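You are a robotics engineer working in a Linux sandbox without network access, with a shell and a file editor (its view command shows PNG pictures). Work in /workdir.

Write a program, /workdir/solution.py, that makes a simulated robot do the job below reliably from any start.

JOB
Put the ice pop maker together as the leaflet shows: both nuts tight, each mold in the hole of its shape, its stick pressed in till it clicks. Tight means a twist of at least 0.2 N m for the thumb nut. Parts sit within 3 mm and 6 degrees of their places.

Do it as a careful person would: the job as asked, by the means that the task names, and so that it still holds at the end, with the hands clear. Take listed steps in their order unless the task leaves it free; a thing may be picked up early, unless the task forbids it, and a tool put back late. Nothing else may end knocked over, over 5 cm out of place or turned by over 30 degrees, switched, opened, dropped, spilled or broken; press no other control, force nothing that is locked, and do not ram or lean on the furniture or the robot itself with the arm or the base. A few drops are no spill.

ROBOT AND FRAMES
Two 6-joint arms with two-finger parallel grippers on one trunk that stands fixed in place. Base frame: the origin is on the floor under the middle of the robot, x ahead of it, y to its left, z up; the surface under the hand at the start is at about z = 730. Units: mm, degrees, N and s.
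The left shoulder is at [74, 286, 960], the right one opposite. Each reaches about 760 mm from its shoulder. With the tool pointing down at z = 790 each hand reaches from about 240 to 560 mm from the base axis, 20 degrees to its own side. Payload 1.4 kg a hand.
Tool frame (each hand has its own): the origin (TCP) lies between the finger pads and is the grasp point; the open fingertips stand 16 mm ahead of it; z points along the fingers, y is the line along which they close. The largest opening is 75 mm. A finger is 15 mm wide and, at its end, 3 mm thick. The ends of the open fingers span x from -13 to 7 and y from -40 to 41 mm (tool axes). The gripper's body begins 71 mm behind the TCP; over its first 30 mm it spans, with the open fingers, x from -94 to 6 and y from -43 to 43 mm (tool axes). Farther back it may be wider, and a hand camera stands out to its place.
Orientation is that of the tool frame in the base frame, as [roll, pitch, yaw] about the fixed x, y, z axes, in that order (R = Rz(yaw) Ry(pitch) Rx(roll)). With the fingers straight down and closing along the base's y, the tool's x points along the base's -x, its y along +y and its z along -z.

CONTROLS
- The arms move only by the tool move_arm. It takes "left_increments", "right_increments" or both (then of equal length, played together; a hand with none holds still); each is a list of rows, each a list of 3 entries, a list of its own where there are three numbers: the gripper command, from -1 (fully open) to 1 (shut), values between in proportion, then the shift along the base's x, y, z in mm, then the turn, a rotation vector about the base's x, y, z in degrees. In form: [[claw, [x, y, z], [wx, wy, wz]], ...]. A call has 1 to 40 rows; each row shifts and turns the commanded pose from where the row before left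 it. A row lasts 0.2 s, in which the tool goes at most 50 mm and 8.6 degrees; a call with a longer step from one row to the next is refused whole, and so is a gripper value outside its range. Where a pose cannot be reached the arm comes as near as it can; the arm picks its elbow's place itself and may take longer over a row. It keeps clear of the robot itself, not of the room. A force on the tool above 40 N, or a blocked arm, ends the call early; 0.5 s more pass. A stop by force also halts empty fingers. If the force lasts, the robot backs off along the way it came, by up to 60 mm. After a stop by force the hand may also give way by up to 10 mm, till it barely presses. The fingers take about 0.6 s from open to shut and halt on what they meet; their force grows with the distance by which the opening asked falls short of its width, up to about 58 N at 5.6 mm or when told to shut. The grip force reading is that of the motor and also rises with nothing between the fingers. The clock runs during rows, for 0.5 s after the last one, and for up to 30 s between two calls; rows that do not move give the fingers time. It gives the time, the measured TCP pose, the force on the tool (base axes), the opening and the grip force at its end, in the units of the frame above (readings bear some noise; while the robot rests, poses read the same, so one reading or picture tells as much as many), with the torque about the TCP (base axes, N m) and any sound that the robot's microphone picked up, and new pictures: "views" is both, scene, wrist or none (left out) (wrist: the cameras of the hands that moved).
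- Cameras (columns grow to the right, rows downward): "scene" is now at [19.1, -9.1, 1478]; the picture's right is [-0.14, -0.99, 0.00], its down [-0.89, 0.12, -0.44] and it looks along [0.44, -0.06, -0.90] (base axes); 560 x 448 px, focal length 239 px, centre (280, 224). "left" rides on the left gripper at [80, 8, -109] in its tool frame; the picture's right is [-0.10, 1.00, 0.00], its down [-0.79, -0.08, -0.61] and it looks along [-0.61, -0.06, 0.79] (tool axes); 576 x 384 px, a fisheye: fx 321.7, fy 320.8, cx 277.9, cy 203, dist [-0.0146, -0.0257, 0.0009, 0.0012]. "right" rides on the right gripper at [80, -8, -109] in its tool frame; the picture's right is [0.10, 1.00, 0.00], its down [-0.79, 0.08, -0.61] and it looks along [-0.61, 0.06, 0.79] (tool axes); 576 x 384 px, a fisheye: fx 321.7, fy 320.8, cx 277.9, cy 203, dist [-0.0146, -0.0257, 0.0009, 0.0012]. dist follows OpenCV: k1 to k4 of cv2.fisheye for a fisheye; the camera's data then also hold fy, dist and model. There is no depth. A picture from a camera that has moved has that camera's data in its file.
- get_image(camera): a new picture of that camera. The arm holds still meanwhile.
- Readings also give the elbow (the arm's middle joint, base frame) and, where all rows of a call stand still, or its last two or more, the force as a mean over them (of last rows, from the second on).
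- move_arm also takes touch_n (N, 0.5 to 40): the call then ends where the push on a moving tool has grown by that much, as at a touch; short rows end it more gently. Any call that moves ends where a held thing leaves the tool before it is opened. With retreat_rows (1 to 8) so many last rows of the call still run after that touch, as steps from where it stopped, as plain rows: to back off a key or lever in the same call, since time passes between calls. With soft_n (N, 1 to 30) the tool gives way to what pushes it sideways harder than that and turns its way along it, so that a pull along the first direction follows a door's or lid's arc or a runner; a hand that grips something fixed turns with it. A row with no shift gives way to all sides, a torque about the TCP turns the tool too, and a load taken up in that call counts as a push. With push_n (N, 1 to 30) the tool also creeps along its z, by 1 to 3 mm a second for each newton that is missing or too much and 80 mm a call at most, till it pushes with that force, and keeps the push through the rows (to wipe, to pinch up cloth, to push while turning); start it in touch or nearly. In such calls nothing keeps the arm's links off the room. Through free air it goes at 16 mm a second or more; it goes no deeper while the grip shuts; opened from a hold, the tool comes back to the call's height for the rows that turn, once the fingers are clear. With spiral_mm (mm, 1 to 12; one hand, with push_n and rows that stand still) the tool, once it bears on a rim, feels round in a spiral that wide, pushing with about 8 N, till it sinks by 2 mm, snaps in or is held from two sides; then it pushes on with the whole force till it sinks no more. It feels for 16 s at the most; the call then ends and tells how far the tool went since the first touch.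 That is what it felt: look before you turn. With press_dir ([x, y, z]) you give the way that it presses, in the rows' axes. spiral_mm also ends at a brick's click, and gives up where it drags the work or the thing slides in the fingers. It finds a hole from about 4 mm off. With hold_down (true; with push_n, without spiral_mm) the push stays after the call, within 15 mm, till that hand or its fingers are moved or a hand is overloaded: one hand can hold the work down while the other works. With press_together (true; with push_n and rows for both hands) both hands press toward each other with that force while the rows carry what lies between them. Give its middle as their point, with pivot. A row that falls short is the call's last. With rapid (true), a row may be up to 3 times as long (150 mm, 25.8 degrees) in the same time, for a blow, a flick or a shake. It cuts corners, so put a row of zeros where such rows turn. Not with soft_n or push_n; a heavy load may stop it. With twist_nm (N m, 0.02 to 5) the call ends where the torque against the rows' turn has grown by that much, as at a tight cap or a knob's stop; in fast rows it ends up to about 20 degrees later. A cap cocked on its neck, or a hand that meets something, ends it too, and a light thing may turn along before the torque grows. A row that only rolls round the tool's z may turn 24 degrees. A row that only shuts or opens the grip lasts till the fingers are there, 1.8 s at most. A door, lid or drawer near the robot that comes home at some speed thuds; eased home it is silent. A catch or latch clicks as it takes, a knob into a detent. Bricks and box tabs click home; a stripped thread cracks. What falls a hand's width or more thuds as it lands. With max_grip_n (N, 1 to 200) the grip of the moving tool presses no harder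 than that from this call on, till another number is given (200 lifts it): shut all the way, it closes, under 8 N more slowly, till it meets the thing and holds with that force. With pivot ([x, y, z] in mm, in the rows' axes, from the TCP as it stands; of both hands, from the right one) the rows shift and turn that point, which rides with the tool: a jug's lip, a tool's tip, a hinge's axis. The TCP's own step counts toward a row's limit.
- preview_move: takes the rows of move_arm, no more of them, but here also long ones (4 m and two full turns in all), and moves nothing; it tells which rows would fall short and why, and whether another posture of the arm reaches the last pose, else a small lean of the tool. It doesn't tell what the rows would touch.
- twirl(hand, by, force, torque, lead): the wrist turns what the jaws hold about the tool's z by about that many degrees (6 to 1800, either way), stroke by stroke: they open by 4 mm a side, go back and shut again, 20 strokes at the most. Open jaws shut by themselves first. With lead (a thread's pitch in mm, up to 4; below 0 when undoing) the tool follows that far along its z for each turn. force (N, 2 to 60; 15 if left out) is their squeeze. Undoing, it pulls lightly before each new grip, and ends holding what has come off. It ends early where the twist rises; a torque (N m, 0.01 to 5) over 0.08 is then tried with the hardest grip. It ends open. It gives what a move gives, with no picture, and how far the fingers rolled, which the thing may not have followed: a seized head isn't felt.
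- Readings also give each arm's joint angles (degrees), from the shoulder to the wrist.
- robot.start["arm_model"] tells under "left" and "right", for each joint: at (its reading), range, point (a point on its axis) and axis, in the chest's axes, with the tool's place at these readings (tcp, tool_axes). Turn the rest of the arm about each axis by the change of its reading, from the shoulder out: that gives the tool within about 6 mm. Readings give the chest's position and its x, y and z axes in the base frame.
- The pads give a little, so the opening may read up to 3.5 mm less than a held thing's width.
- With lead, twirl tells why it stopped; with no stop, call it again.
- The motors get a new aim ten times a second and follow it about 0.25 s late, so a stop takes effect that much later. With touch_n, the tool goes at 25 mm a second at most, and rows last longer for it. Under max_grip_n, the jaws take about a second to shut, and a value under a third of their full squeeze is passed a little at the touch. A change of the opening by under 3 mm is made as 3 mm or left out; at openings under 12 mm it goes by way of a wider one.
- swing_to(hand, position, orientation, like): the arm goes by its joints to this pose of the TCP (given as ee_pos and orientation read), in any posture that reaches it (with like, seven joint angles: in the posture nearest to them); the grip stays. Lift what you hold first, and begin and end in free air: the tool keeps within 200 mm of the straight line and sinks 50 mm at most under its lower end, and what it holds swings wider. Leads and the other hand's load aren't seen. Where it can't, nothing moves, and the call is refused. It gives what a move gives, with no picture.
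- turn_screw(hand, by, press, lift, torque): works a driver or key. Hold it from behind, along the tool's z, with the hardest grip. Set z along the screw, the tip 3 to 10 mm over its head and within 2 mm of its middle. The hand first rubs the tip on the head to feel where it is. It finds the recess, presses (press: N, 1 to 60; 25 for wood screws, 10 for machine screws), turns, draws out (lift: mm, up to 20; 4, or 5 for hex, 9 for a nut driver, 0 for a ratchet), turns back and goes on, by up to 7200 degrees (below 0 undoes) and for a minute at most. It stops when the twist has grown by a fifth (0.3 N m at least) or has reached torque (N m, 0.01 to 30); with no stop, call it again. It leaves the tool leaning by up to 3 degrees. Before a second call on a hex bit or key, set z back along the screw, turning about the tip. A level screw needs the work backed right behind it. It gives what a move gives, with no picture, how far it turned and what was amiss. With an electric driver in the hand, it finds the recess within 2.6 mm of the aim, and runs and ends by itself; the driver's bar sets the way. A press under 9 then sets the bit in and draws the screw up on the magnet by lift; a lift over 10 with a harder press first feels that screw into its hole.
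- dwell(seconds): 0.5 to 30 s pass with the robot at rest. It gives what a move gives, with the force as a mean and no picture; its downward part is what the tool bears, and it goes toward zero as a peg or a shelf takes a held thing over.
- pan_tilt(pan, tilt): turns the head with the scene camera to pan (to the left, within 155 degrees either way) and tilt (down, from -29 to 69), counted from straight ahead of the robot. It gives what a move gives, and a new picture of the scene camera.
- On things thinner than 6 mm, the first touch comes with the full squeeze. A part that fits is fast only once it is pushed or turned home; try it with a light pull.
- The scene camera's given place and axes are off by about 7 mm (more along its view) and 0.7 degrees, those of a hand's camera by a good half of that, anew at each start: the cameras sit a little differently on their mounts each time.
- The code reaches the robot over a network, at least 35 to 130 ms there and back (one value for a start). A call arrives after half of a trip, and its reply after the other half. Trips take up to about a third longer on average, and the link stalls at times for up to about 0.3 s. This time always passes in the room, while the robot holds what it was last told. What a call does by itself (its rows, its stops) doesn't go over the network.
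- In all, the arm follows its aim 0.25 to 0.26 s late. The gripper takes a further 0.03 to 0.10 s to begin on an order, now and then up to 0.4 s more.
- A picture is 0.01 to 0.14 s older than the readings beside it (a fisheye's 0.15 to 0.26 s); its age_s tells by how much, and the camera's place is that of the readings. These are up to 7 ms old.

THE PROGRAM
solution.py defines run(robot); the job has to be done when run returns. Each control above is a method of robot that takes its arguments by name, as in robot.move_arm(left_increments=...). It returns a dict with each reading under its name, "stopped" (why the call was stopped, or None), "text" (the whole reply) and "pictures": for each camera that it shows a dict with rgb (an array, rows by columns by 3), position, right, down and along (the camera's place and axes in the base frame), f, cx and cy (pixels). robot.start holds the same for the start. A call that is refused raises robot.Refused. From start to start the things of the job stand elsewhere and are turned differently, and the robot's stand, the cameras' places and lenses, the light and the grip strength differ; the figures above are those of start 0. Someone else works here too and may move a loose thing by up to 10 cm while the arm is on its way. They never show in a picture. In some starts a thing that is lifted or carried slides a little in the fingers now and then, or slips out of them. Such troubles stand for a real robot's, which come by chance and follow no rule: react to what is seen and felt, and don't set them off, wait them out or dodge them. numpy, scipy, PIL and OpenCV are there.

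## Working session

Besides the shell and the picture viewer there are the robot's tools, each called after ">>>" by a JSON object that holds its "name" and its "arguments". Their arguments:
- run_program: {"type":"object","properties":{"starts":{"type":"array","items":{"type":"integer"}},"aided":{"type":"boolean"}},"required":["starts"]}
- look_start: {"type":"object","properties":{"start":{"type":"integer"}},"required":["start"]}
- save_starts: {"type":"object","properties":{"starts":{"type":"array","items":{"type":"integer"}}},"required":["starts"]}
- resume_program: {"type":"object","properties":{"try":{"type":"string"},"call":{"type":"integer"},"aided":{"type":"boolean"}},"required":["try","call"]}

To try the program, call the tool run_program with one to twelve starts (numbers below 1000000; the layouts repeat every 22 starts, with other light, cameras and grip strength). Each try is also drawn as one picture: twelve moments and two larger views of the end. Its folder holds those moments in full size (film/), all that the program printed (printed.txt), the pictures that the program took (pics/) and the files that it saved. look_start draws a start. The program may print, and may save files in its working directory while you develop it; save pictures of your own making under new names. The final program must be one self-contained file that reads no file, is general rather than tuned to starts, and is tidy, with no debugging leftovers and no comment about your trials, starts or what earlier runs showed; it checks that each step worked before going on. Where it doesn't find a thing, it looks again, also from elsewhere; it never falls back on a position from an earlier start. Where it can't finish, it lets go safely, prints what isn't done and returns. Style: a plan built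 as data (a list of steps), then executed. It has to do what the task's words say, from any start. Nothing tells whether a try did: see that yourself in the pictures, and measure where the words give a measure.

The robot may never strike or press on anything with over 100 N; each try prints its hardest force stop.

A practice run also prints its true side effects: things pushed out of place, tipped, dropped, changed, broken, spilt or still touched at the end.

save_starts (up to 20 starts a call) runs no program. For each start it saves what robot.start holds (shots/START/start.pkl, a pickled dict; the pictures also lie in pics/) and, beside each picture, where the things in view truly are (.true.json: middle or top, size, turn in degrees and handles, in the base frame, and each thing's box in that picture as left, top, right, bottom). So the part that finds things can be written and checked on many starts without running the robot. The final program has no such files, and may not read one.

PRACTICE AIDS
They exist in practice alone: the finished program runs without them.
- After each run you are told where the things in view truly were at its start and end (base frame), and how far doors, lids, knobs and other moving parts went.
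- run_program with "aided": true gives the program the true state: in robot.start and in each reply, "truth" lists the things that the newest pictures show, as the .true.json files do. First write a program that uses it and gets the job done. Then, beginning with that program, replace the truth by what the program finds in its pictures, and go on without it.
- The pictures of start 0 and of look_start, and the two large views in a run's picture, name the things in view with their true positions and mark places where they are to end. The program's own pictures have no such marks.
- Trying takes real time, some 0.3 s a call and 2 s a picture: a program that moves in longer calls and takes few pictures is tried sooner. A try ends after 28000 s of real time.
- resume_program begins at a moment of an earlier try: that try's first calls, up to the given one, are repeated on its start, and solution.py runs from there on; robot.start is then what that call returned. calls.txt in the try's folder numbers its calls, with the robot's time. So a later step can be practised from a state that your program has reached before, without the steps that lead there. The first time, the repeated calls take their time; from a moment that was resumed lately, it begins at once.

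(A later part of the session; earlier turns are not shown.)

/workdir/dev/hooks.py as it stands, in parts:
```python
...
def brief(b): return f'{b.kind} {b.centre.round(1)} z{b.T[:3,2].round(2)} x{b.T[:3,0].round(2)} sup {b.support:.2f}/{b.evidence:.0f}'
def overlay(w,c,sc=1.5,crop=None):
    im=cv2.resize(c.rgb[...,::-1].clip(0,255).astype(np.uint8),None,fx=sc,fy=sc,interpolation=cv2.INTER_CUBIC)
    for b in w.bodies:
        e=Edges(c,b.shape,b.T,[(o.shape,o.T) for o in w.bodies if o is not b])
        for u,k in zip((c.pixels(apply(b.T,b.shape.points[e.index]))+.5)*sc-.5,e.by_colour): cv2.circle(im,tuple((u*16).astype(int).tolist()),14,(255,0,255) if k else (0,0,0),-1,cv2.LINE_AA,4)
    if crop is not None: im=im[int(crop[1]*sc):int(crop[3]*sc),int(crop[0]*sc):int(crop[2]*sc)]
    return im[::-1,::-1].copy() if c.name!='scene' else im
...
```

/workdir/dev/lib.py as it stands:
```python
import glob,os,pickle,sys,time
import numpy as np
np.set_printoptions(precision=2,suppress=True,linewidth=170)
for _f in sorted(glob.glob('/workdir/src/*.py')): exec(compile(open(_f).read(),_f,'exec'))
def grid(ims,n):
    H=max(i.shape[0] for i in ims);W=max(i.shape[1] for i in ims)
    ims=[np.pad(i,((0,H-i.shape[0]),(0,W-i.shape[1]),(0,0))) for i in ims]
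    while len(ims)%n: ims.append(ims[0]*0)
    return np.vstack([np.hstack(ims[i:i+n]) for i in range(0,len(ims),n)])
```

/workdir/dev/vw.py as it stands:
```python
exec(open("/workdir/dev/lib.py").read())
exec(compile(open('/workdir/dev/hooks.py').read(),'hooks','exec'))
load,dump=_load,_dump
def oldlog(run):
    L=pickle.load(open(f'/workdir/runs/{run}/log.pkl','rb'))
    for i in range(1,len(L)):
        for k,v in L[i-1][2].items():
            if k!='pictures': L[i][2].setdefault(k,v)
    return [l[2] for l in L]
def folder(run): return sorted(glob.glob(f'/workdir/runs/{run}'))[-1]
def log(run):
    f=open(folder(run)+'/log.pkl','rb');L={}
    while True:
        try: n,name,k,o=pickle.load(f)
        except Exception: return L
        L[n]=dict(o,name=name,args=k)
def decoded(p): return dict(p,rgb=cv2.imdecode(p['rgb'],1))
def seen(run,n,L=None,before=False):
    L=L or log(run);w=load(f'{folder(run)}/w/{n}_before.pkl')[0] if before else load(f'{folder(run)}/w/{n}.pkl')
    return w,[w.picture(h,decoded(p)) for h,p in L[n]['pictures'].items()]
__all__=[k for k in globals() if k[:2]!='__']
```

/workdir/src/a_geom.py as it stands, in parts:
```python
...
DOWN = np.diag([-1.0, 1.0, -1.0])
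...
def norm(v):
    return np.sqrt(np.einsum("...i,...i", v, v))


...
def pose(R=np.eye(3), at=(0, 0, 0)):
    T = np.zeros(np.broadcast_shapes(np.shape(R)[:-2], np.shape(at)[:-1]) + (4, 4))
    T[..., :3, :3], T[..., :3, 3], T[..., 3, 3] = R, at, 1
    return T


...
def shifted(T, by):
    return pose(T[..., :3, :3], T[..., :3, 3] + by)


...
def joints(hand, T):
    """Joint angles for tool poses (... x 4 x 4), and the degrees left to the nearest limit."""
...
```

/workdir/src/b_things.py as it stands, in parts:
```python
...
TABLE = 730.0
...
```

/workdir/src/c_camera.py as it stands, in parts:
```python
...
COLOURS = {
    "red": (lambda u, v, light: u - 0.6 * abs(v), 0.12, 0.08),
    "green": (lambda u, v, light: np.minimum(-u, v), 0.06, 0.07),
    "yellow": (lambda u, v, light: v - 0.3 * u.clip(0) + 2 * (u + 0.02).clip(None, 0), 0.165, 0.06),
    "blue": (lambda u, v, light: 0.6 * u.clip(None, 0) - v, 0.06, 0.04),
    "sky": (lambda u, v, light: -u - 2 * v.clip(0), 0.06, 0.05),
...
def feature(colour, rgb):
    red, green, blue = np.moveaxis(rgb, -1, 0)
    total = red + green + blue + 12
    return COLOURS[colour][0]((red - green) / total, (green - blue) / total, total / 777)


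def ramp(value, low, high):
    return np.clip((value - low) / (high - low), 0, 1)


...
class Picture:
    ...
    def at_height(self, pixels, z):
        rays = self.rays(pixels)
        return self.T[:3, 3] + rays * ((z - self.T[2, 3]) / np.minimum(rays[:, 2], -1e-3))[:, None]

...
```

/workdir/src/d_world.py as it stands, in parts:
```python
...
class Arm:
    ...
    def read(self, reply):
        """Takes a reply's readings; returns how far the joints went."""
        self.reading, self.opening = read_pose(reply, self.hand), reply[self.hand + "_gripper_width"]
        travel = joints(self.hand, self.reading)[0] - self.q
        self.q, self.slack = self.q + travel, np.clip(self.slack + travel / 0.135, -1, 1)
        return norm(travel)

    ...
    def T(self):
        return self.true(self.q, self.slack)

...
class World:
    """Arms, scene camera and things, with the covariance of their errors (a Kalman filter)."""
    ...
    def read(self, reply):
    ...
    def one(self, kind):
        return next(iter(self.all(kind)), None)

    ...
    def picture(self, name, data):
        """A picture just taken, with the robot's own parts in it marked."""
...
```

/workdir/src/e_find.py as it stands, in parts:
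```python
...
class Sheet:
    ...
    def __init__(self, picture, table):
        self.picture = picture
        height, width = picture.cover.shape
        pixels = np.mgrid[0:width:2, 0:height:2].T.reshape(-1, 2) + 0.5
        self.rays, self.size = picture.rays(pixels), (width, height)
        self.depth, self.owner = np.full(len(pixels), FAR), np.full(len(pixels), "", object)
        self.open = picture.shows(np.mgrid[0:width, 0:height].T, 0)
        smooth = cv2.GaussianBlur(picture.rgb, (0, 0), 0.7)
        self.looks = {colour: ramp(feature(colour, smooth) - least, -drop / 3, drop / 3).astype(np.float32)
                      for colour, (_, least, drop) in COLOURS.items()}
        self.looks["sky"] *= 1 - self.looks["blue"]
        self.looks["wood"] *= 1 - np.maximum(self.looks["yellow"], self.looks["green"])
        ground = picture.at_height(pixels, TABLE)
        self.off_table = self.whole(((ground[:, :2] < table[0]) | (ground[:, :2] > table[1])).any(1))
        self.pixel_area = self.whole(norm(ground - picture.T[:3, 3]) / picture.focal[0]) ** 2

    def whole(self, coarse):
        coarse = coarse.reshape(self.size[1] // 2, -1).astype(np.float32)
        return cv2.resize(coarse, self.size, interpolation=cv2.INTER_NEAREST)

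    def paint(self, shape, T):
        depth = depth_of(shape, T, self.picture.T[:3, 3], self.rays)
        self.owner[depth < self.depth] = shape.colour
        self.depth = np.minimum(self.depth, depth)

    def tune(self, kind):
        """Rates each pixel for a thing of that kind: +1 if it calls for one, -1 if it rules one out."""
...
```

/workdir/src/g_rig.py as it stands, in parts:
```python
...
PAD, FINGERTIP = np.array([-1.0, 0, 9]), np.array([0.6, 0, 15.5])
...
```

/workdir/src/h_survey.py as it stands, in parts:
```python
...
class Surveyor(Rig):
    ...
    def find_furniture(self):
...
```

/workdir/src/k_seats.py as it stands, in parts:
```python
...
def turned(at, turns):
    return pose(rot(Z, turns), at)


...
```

View /workdir/v/a.png

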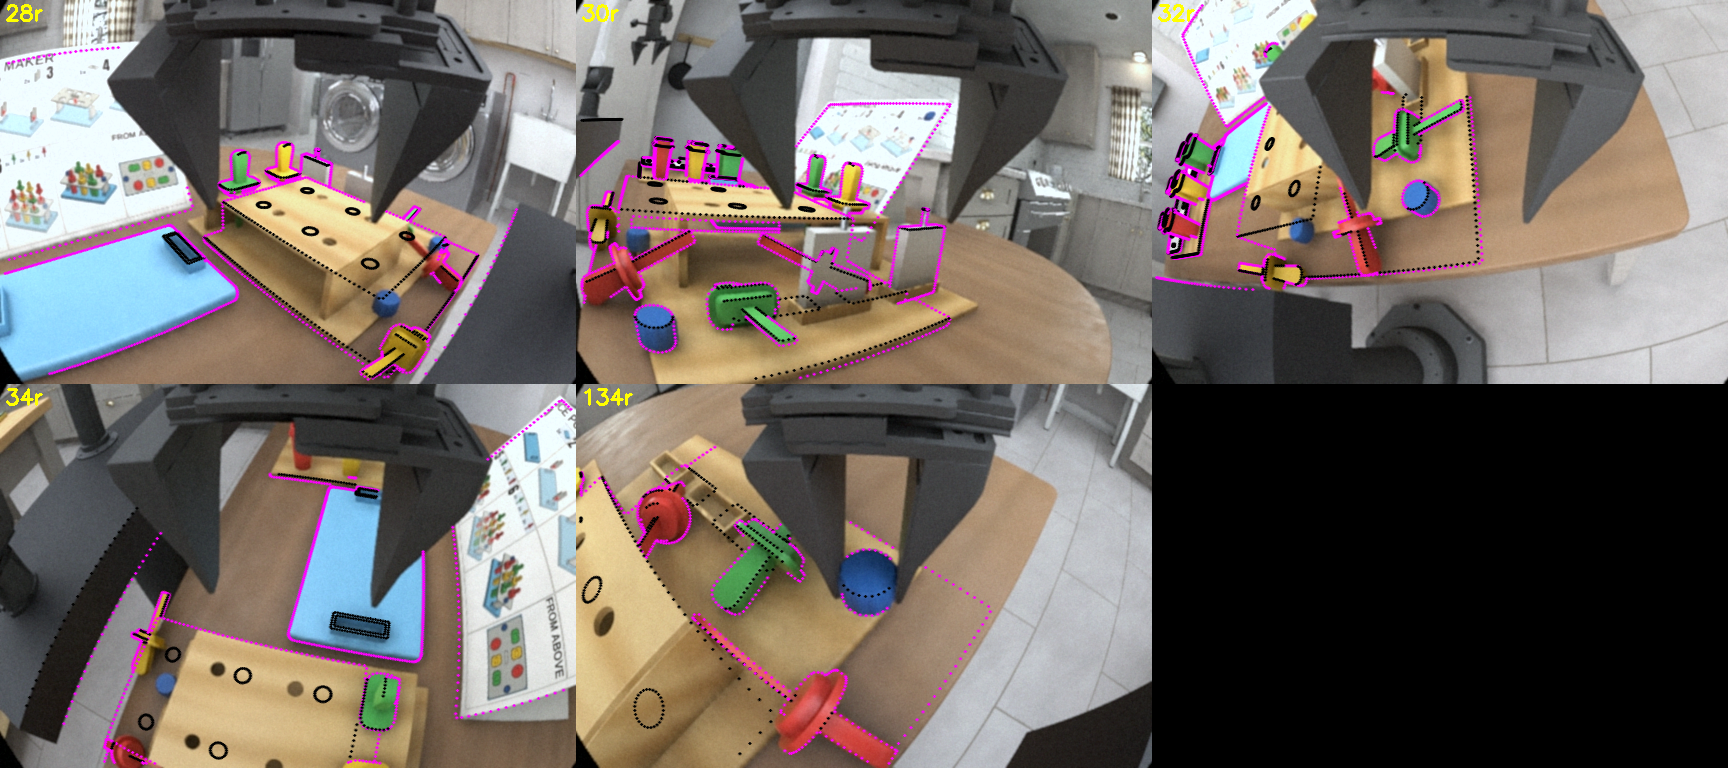

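```bash
cd /workdir/dev && cat > t46.py <<'E'
from vw import *
class J(Surveyor):
    def __init__(s,w): s.world=w;s.arms=w.arms
ims=[]
for run in ('020_start0','020_start9','00[789]_start8'):
    L=log(run);w=World(L[0]);cur=dict(L[0])
    for n in sorted(L):
        cur.update(L[n]);w.read(cur)
        if n and 'scene' in L[n]['pictures']: break
    pic=w.picture('scene',decoded(L[n]['pictures']['scene']));j=J(w);j.overview=lambda:pic;j.find_furniture()
    print([brief(b) for b in w.bodies[1:4]])
    f=feature('wood',cv2.GaussianBlur(pic.rgb,(0,0),.7))
    c=(slice(130*2,290*2),slice(100*2,470*2))
    ims+=[overlay(w,pic,2)[c],cv2.resize(np.dstack([(f*1500).clip(0,255)]*3).astype(np.uint8),None,fx=2,fy=2)[c]]
    print(np.median(f[250:265,200:360]))
cv2.imwrite('/workdir/v/a.png',grid(ims,2))
E
python3 t46.py
```

```text
['base [440.  -55.  747.5] z[ 0. -0.  1.] x[0. 1. 0.] sup 0.90/100', 'rack [ 337.6 -361.2  765.7] z[ 0. -0.  1.] x[ 1.    0.01 -0.  ] sup 0.56/156', 'board [388.6 254.9 740. ] z[-0.  0.  1.] x[1. 0. 0.] sup 0.90/87']
0.056336273
['base [547.6 -64.9 747.5] z[ 0. -0.  1.] x[0. 1. 0.] sup 0.87/80', 'rack [ 493.3 -371.3  765.7] z[-0.  0.  1.] x[1. 0. 0.] sup 0.79/147', 'board [493.9 245.3 740. ] z[-0.  0.  1.] x[1. 0. 0.] sup 0.90/70']
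0.04059288
['base [485.7  22.8 747.5] z[0. 0. 1.] x[ 0.  1. -0.] sup 0.88/92', 'rack [ 434.9 -280.7  765.7] z[0. 0. 1.] x[ 1. -0. -0.] sup 0.78/176', 'board [435.6 331.  740. ] z[0. 0. 1.] x[ 1. -0. -0.] sup 0.89/77']
0.06692549
```

View /workdir/v/a.png

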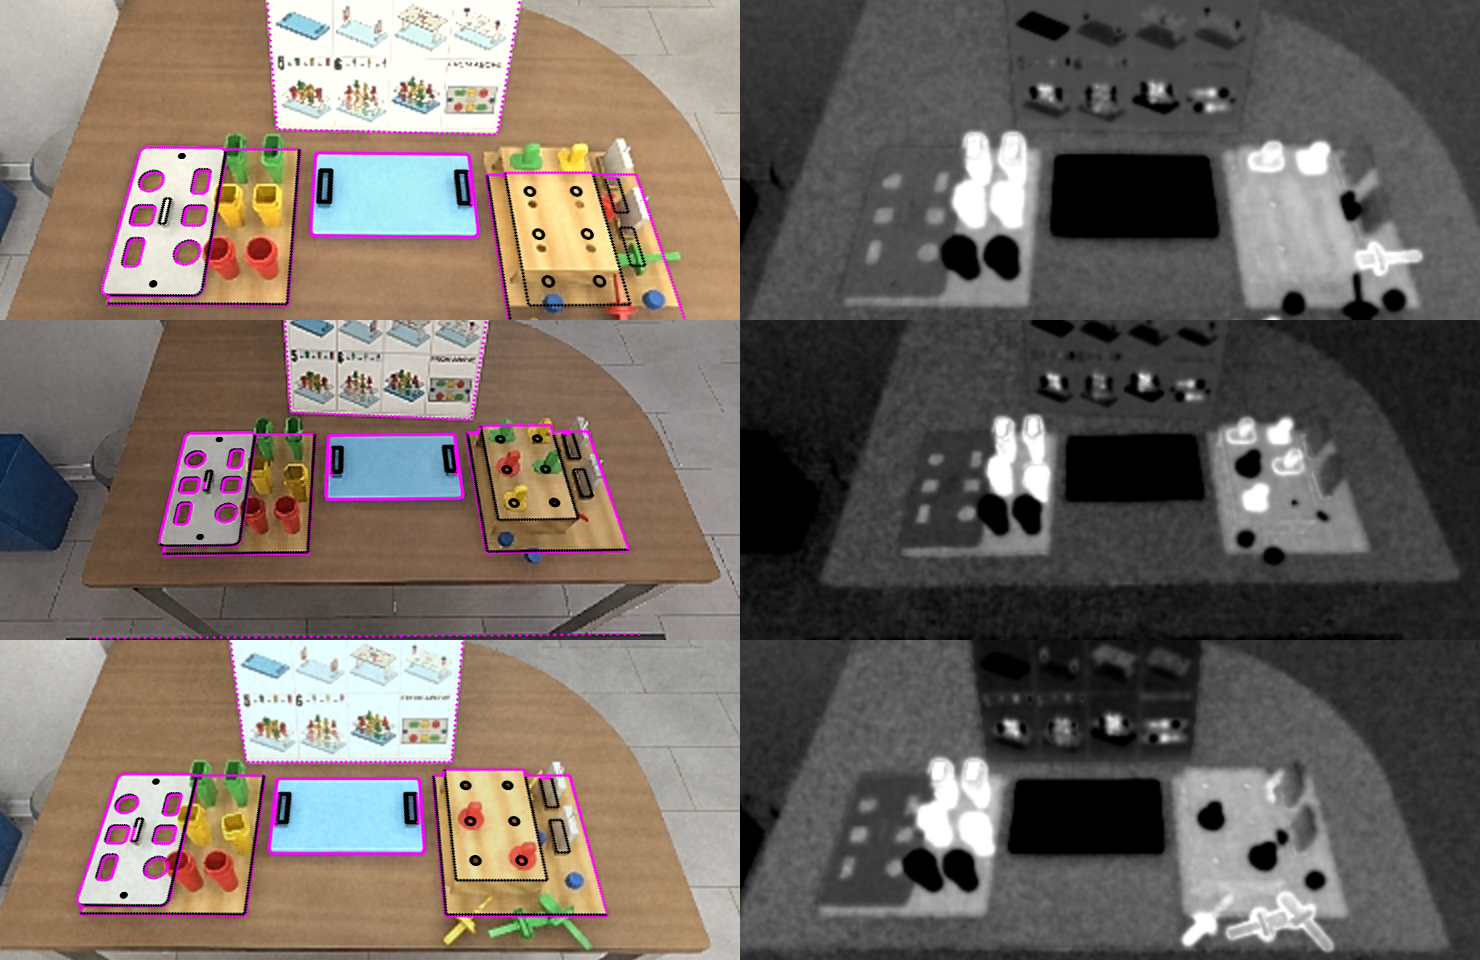

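```bash
cd /workdir && python3 - <<'E'
p='src/e_find.py';s=open(p).read()
old=s[s.index("        smooth = cv2.GaussianBlur"):s.index("    def whole(")]
new='''        ground = picture.at_height(pixels, TABLE)
        self.off_table = self.whole(((ground[:, :2] < table[0]) | (ground[:, :2] > table[1])).any(1))
        self.pixel_area = self.whole(norm(ground - picture.T[:3, 3]) / picture.focal[0]) ** 2
        smooth = cv2.GaussianBlur(picture.rgb, (0, 0), 0.7)
        above = {colour: feature(colour, smooth) - least for colour, (_, least, _) in COLOURS.items()}
        if picture.name == "scene":
            brown = (self.off_table == 0) & self.open & (smooth[..., 0] > 1.3 * smooth[..., 2])
            above["wood"] -= np.median(above["wood"][brown]) + 0.022 if brown.any() else 0
        self.looks = {colour: ramp(above[colour], -drop / 3, drop / 3).astype(np.float32)
                      for colour, (_, _, drop) in COLOURS.items()}
        self.looks["sky"] *= 1 - self.looks["blue"]
        self.looks["wood"] *= 1 - np.maximum(self.looks["yellow"], self.looks["green"])

'''
s=s.replace(old,new);open(p,'w').write(s)
E
cd dev; cat > t47.py <<'E'
from vw import *
class J(Surveyor):
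    def __init__(s,w): s.world=w;s.arms=w.arms
def test(tag,w,p):
    pic=w.picture('scene',p);j=J(w);j.overview=lambda:pic
    try: j.find_furniture()
    except Failure as f: print(tag,f);return
    b=w.one('base').T[:3,3]
    print(tag,*[f"{(w.one(k).T[:3,3]-b-o)[:2].round()} {w.one(k).support:.2f}" for k,o in (('rack',(-50,-305,0)),('board',(-50,310,0)),('plate',(-50,375,0)))])
for f in sorted(glob.glob('/workdir/runs/*')):
    run=os.path.basename(f)
    if run[:3] not in ('007','008','009','020') and int(run[:3])<21 or not os.path.exists(f+'/log.pkl'): continue
    L=log(run)
    if 0 not in L: continue
    w=World(L[0]);cur=dict(L[0])
    for n in sorted(L):
        cur.update(L[n]);w.read(cur)
        if n and 'scene' in L[n]['pictures']: test(run,w,decoded(L[n]['pictures']['scene']));break
for n in range(12,24):
    o=pickle.load(open(f'/workdir/shots/{n}/start.pkl','rb'));test(n,World(o),o['pictures']['scene'])
E
python3 t47.py
```

```text
007_start14 [-1. -0.] 0.79 [-1. -1.] 0.88 [1. 1.] 0.81
007_start3 [23. -4.] 0.77 [24. -5.] 0.77 [25. -4.] 0.93
007_start9 [-4.  0.] 0.79 [-4.  1.] 0.90 [-4.  2.] 0.93
008_start0 [-1. -1.] 0.74 [-2. -0.] 0.89 [-0.  2.] 0.91
008_start1 [-2. -0.] 0.75 [1. 1.] 0.92 [1. 3.] 0.92
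008_start10 [-2. -0.] 0.74 [-2.  0.] 0.86 [-2.  1.] 0.91
008_start11 [-3.  0.] 0.78 [-1. -1.] 0.88 [1. 1.] 0.81
008_start2 [-3. -0.] 0.71 [-2. -0.] 0.86 [-1.  2.] 0.90
008_start4 [-4.  0.] 0.79 [-2. -1.] 0.83 [0. 1.] 0.86
008_start5 [-2.  1.] 0.79 [-1. -1.] 0.80 [-0.  1.] 0.87
008_start6 [20. -7.] 0.75 [19. -7.] 0.83 [20. -5.] 0.89
008_start7 [22. -4.] 0.75 [24. -4.] 0.78 [23. -4.] 0.94
008_start8 [-1.  1.] 0.79 [-0. -1.] 0.89 [ 1. -1.] 0.82
009_start9 [-4.  0.] 0.79 [-4.  1.] 0.90 [-4.  2.] 0.93
020_start0 [-1. -1.] 0.75 [-1. -0.] 0.90 [-1.  2.] 0.91
020_start9 [-4. -1.] 0.79 [-4.  0.] 0.90 [-3.  2.] 0.92
12 [-3.  0.] 0.81 [-1.  0.] 0.92 [-1. -0.] 0.94
13 [-42.   1.] 0.47 [-4.  1.] 0.83 [-2.  3.] 0.91
14 [-3.  1.] 0.77 [-3.  1.] 0.93 [-2.  2.] 0.92
15 [-2. -0.] 0.75 [-6.  2.] 0.92 [-6.  3.] 0.94
16 [-30. -17.] 0.56 [-5. -0.] 0.90 [-4.  1.] 0.95
17 [-2. -1.] 0.76 [45. 10.] 0.36 [-3.  2.] 0.85
18 [-3. -3.] 0.70 [-5. -0.] 0.92 [-5. -0.] 0.87
19 [-4.  0.] 0.79 [-3. -0.] 0.84 [-3.  1.] 0.84
20 [-38.  -1.] 0.63 [-26.   1.] 0.70 [-6.  1.] 0.92
21 [-14.  -2.] 0.79 [-4.  2.] 0.90 [-3.  2.] 0.93
22 [-4. 22.] 0.43 [-0. -2.] 0.93 [ 1. -1.] 0.87
23 [-3.  0.] 0.80 [-1.  0.] 0.88 [-1.  1.] 0.87
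```

```bash
cd /workdir/dev && cat > t48.py <<'E'
from vw import *
for r in range(400,500,10):
    out=[]
    for zo in (0,):
        poses=turned((60+r*.8,300-r*.6,750+90),-np.arange(0,720,4))@pose(DOWN,-DOWN@PAD)
        for m,m2 in ((8,4),(5,1),(3,-5)):
            free=(joints('left',poses)[1]>m)&(joints('left',shifted(poses,30*Z))[1]>m2)
            out.append(max([len(list(g)) for k,g in itertools.groupby(free) if k]+[0]))
    print(r,out,joints('left',poses)[0][joints('left',poses)[1].argmax()].round())
E
python3 t48.py
```

```text
400 [58, 59, 60] [ 43.  34.  91.  55.  90. -85.]
410 [58, 59, 60] [ 43.  36.  88.  57.  90. -85.]
420 [58, 59, 60] [31. 38. 85. 58. 90. 87.]
430 [58, 59, 60] [31. 40. 81. 59. 90. 87.]
440 [58, 59, 60] [ 42.  42.  78.  61.  90. -90.]
450 [58, 59, 60] [31. 44. 74. 62. 90. 91.]
460 [26, 59, 60] [ 42.  46.  71.  64.  90. -94.]
470 [18, 21, 24] [32. 48. 67. 65. 90. 96.]
480 [13, 16, 18] [32. 51. 62. 68. 90. 96.]
490 [10, 12, 14] [ 42.  53.  57.  70.  90. -98.]
```

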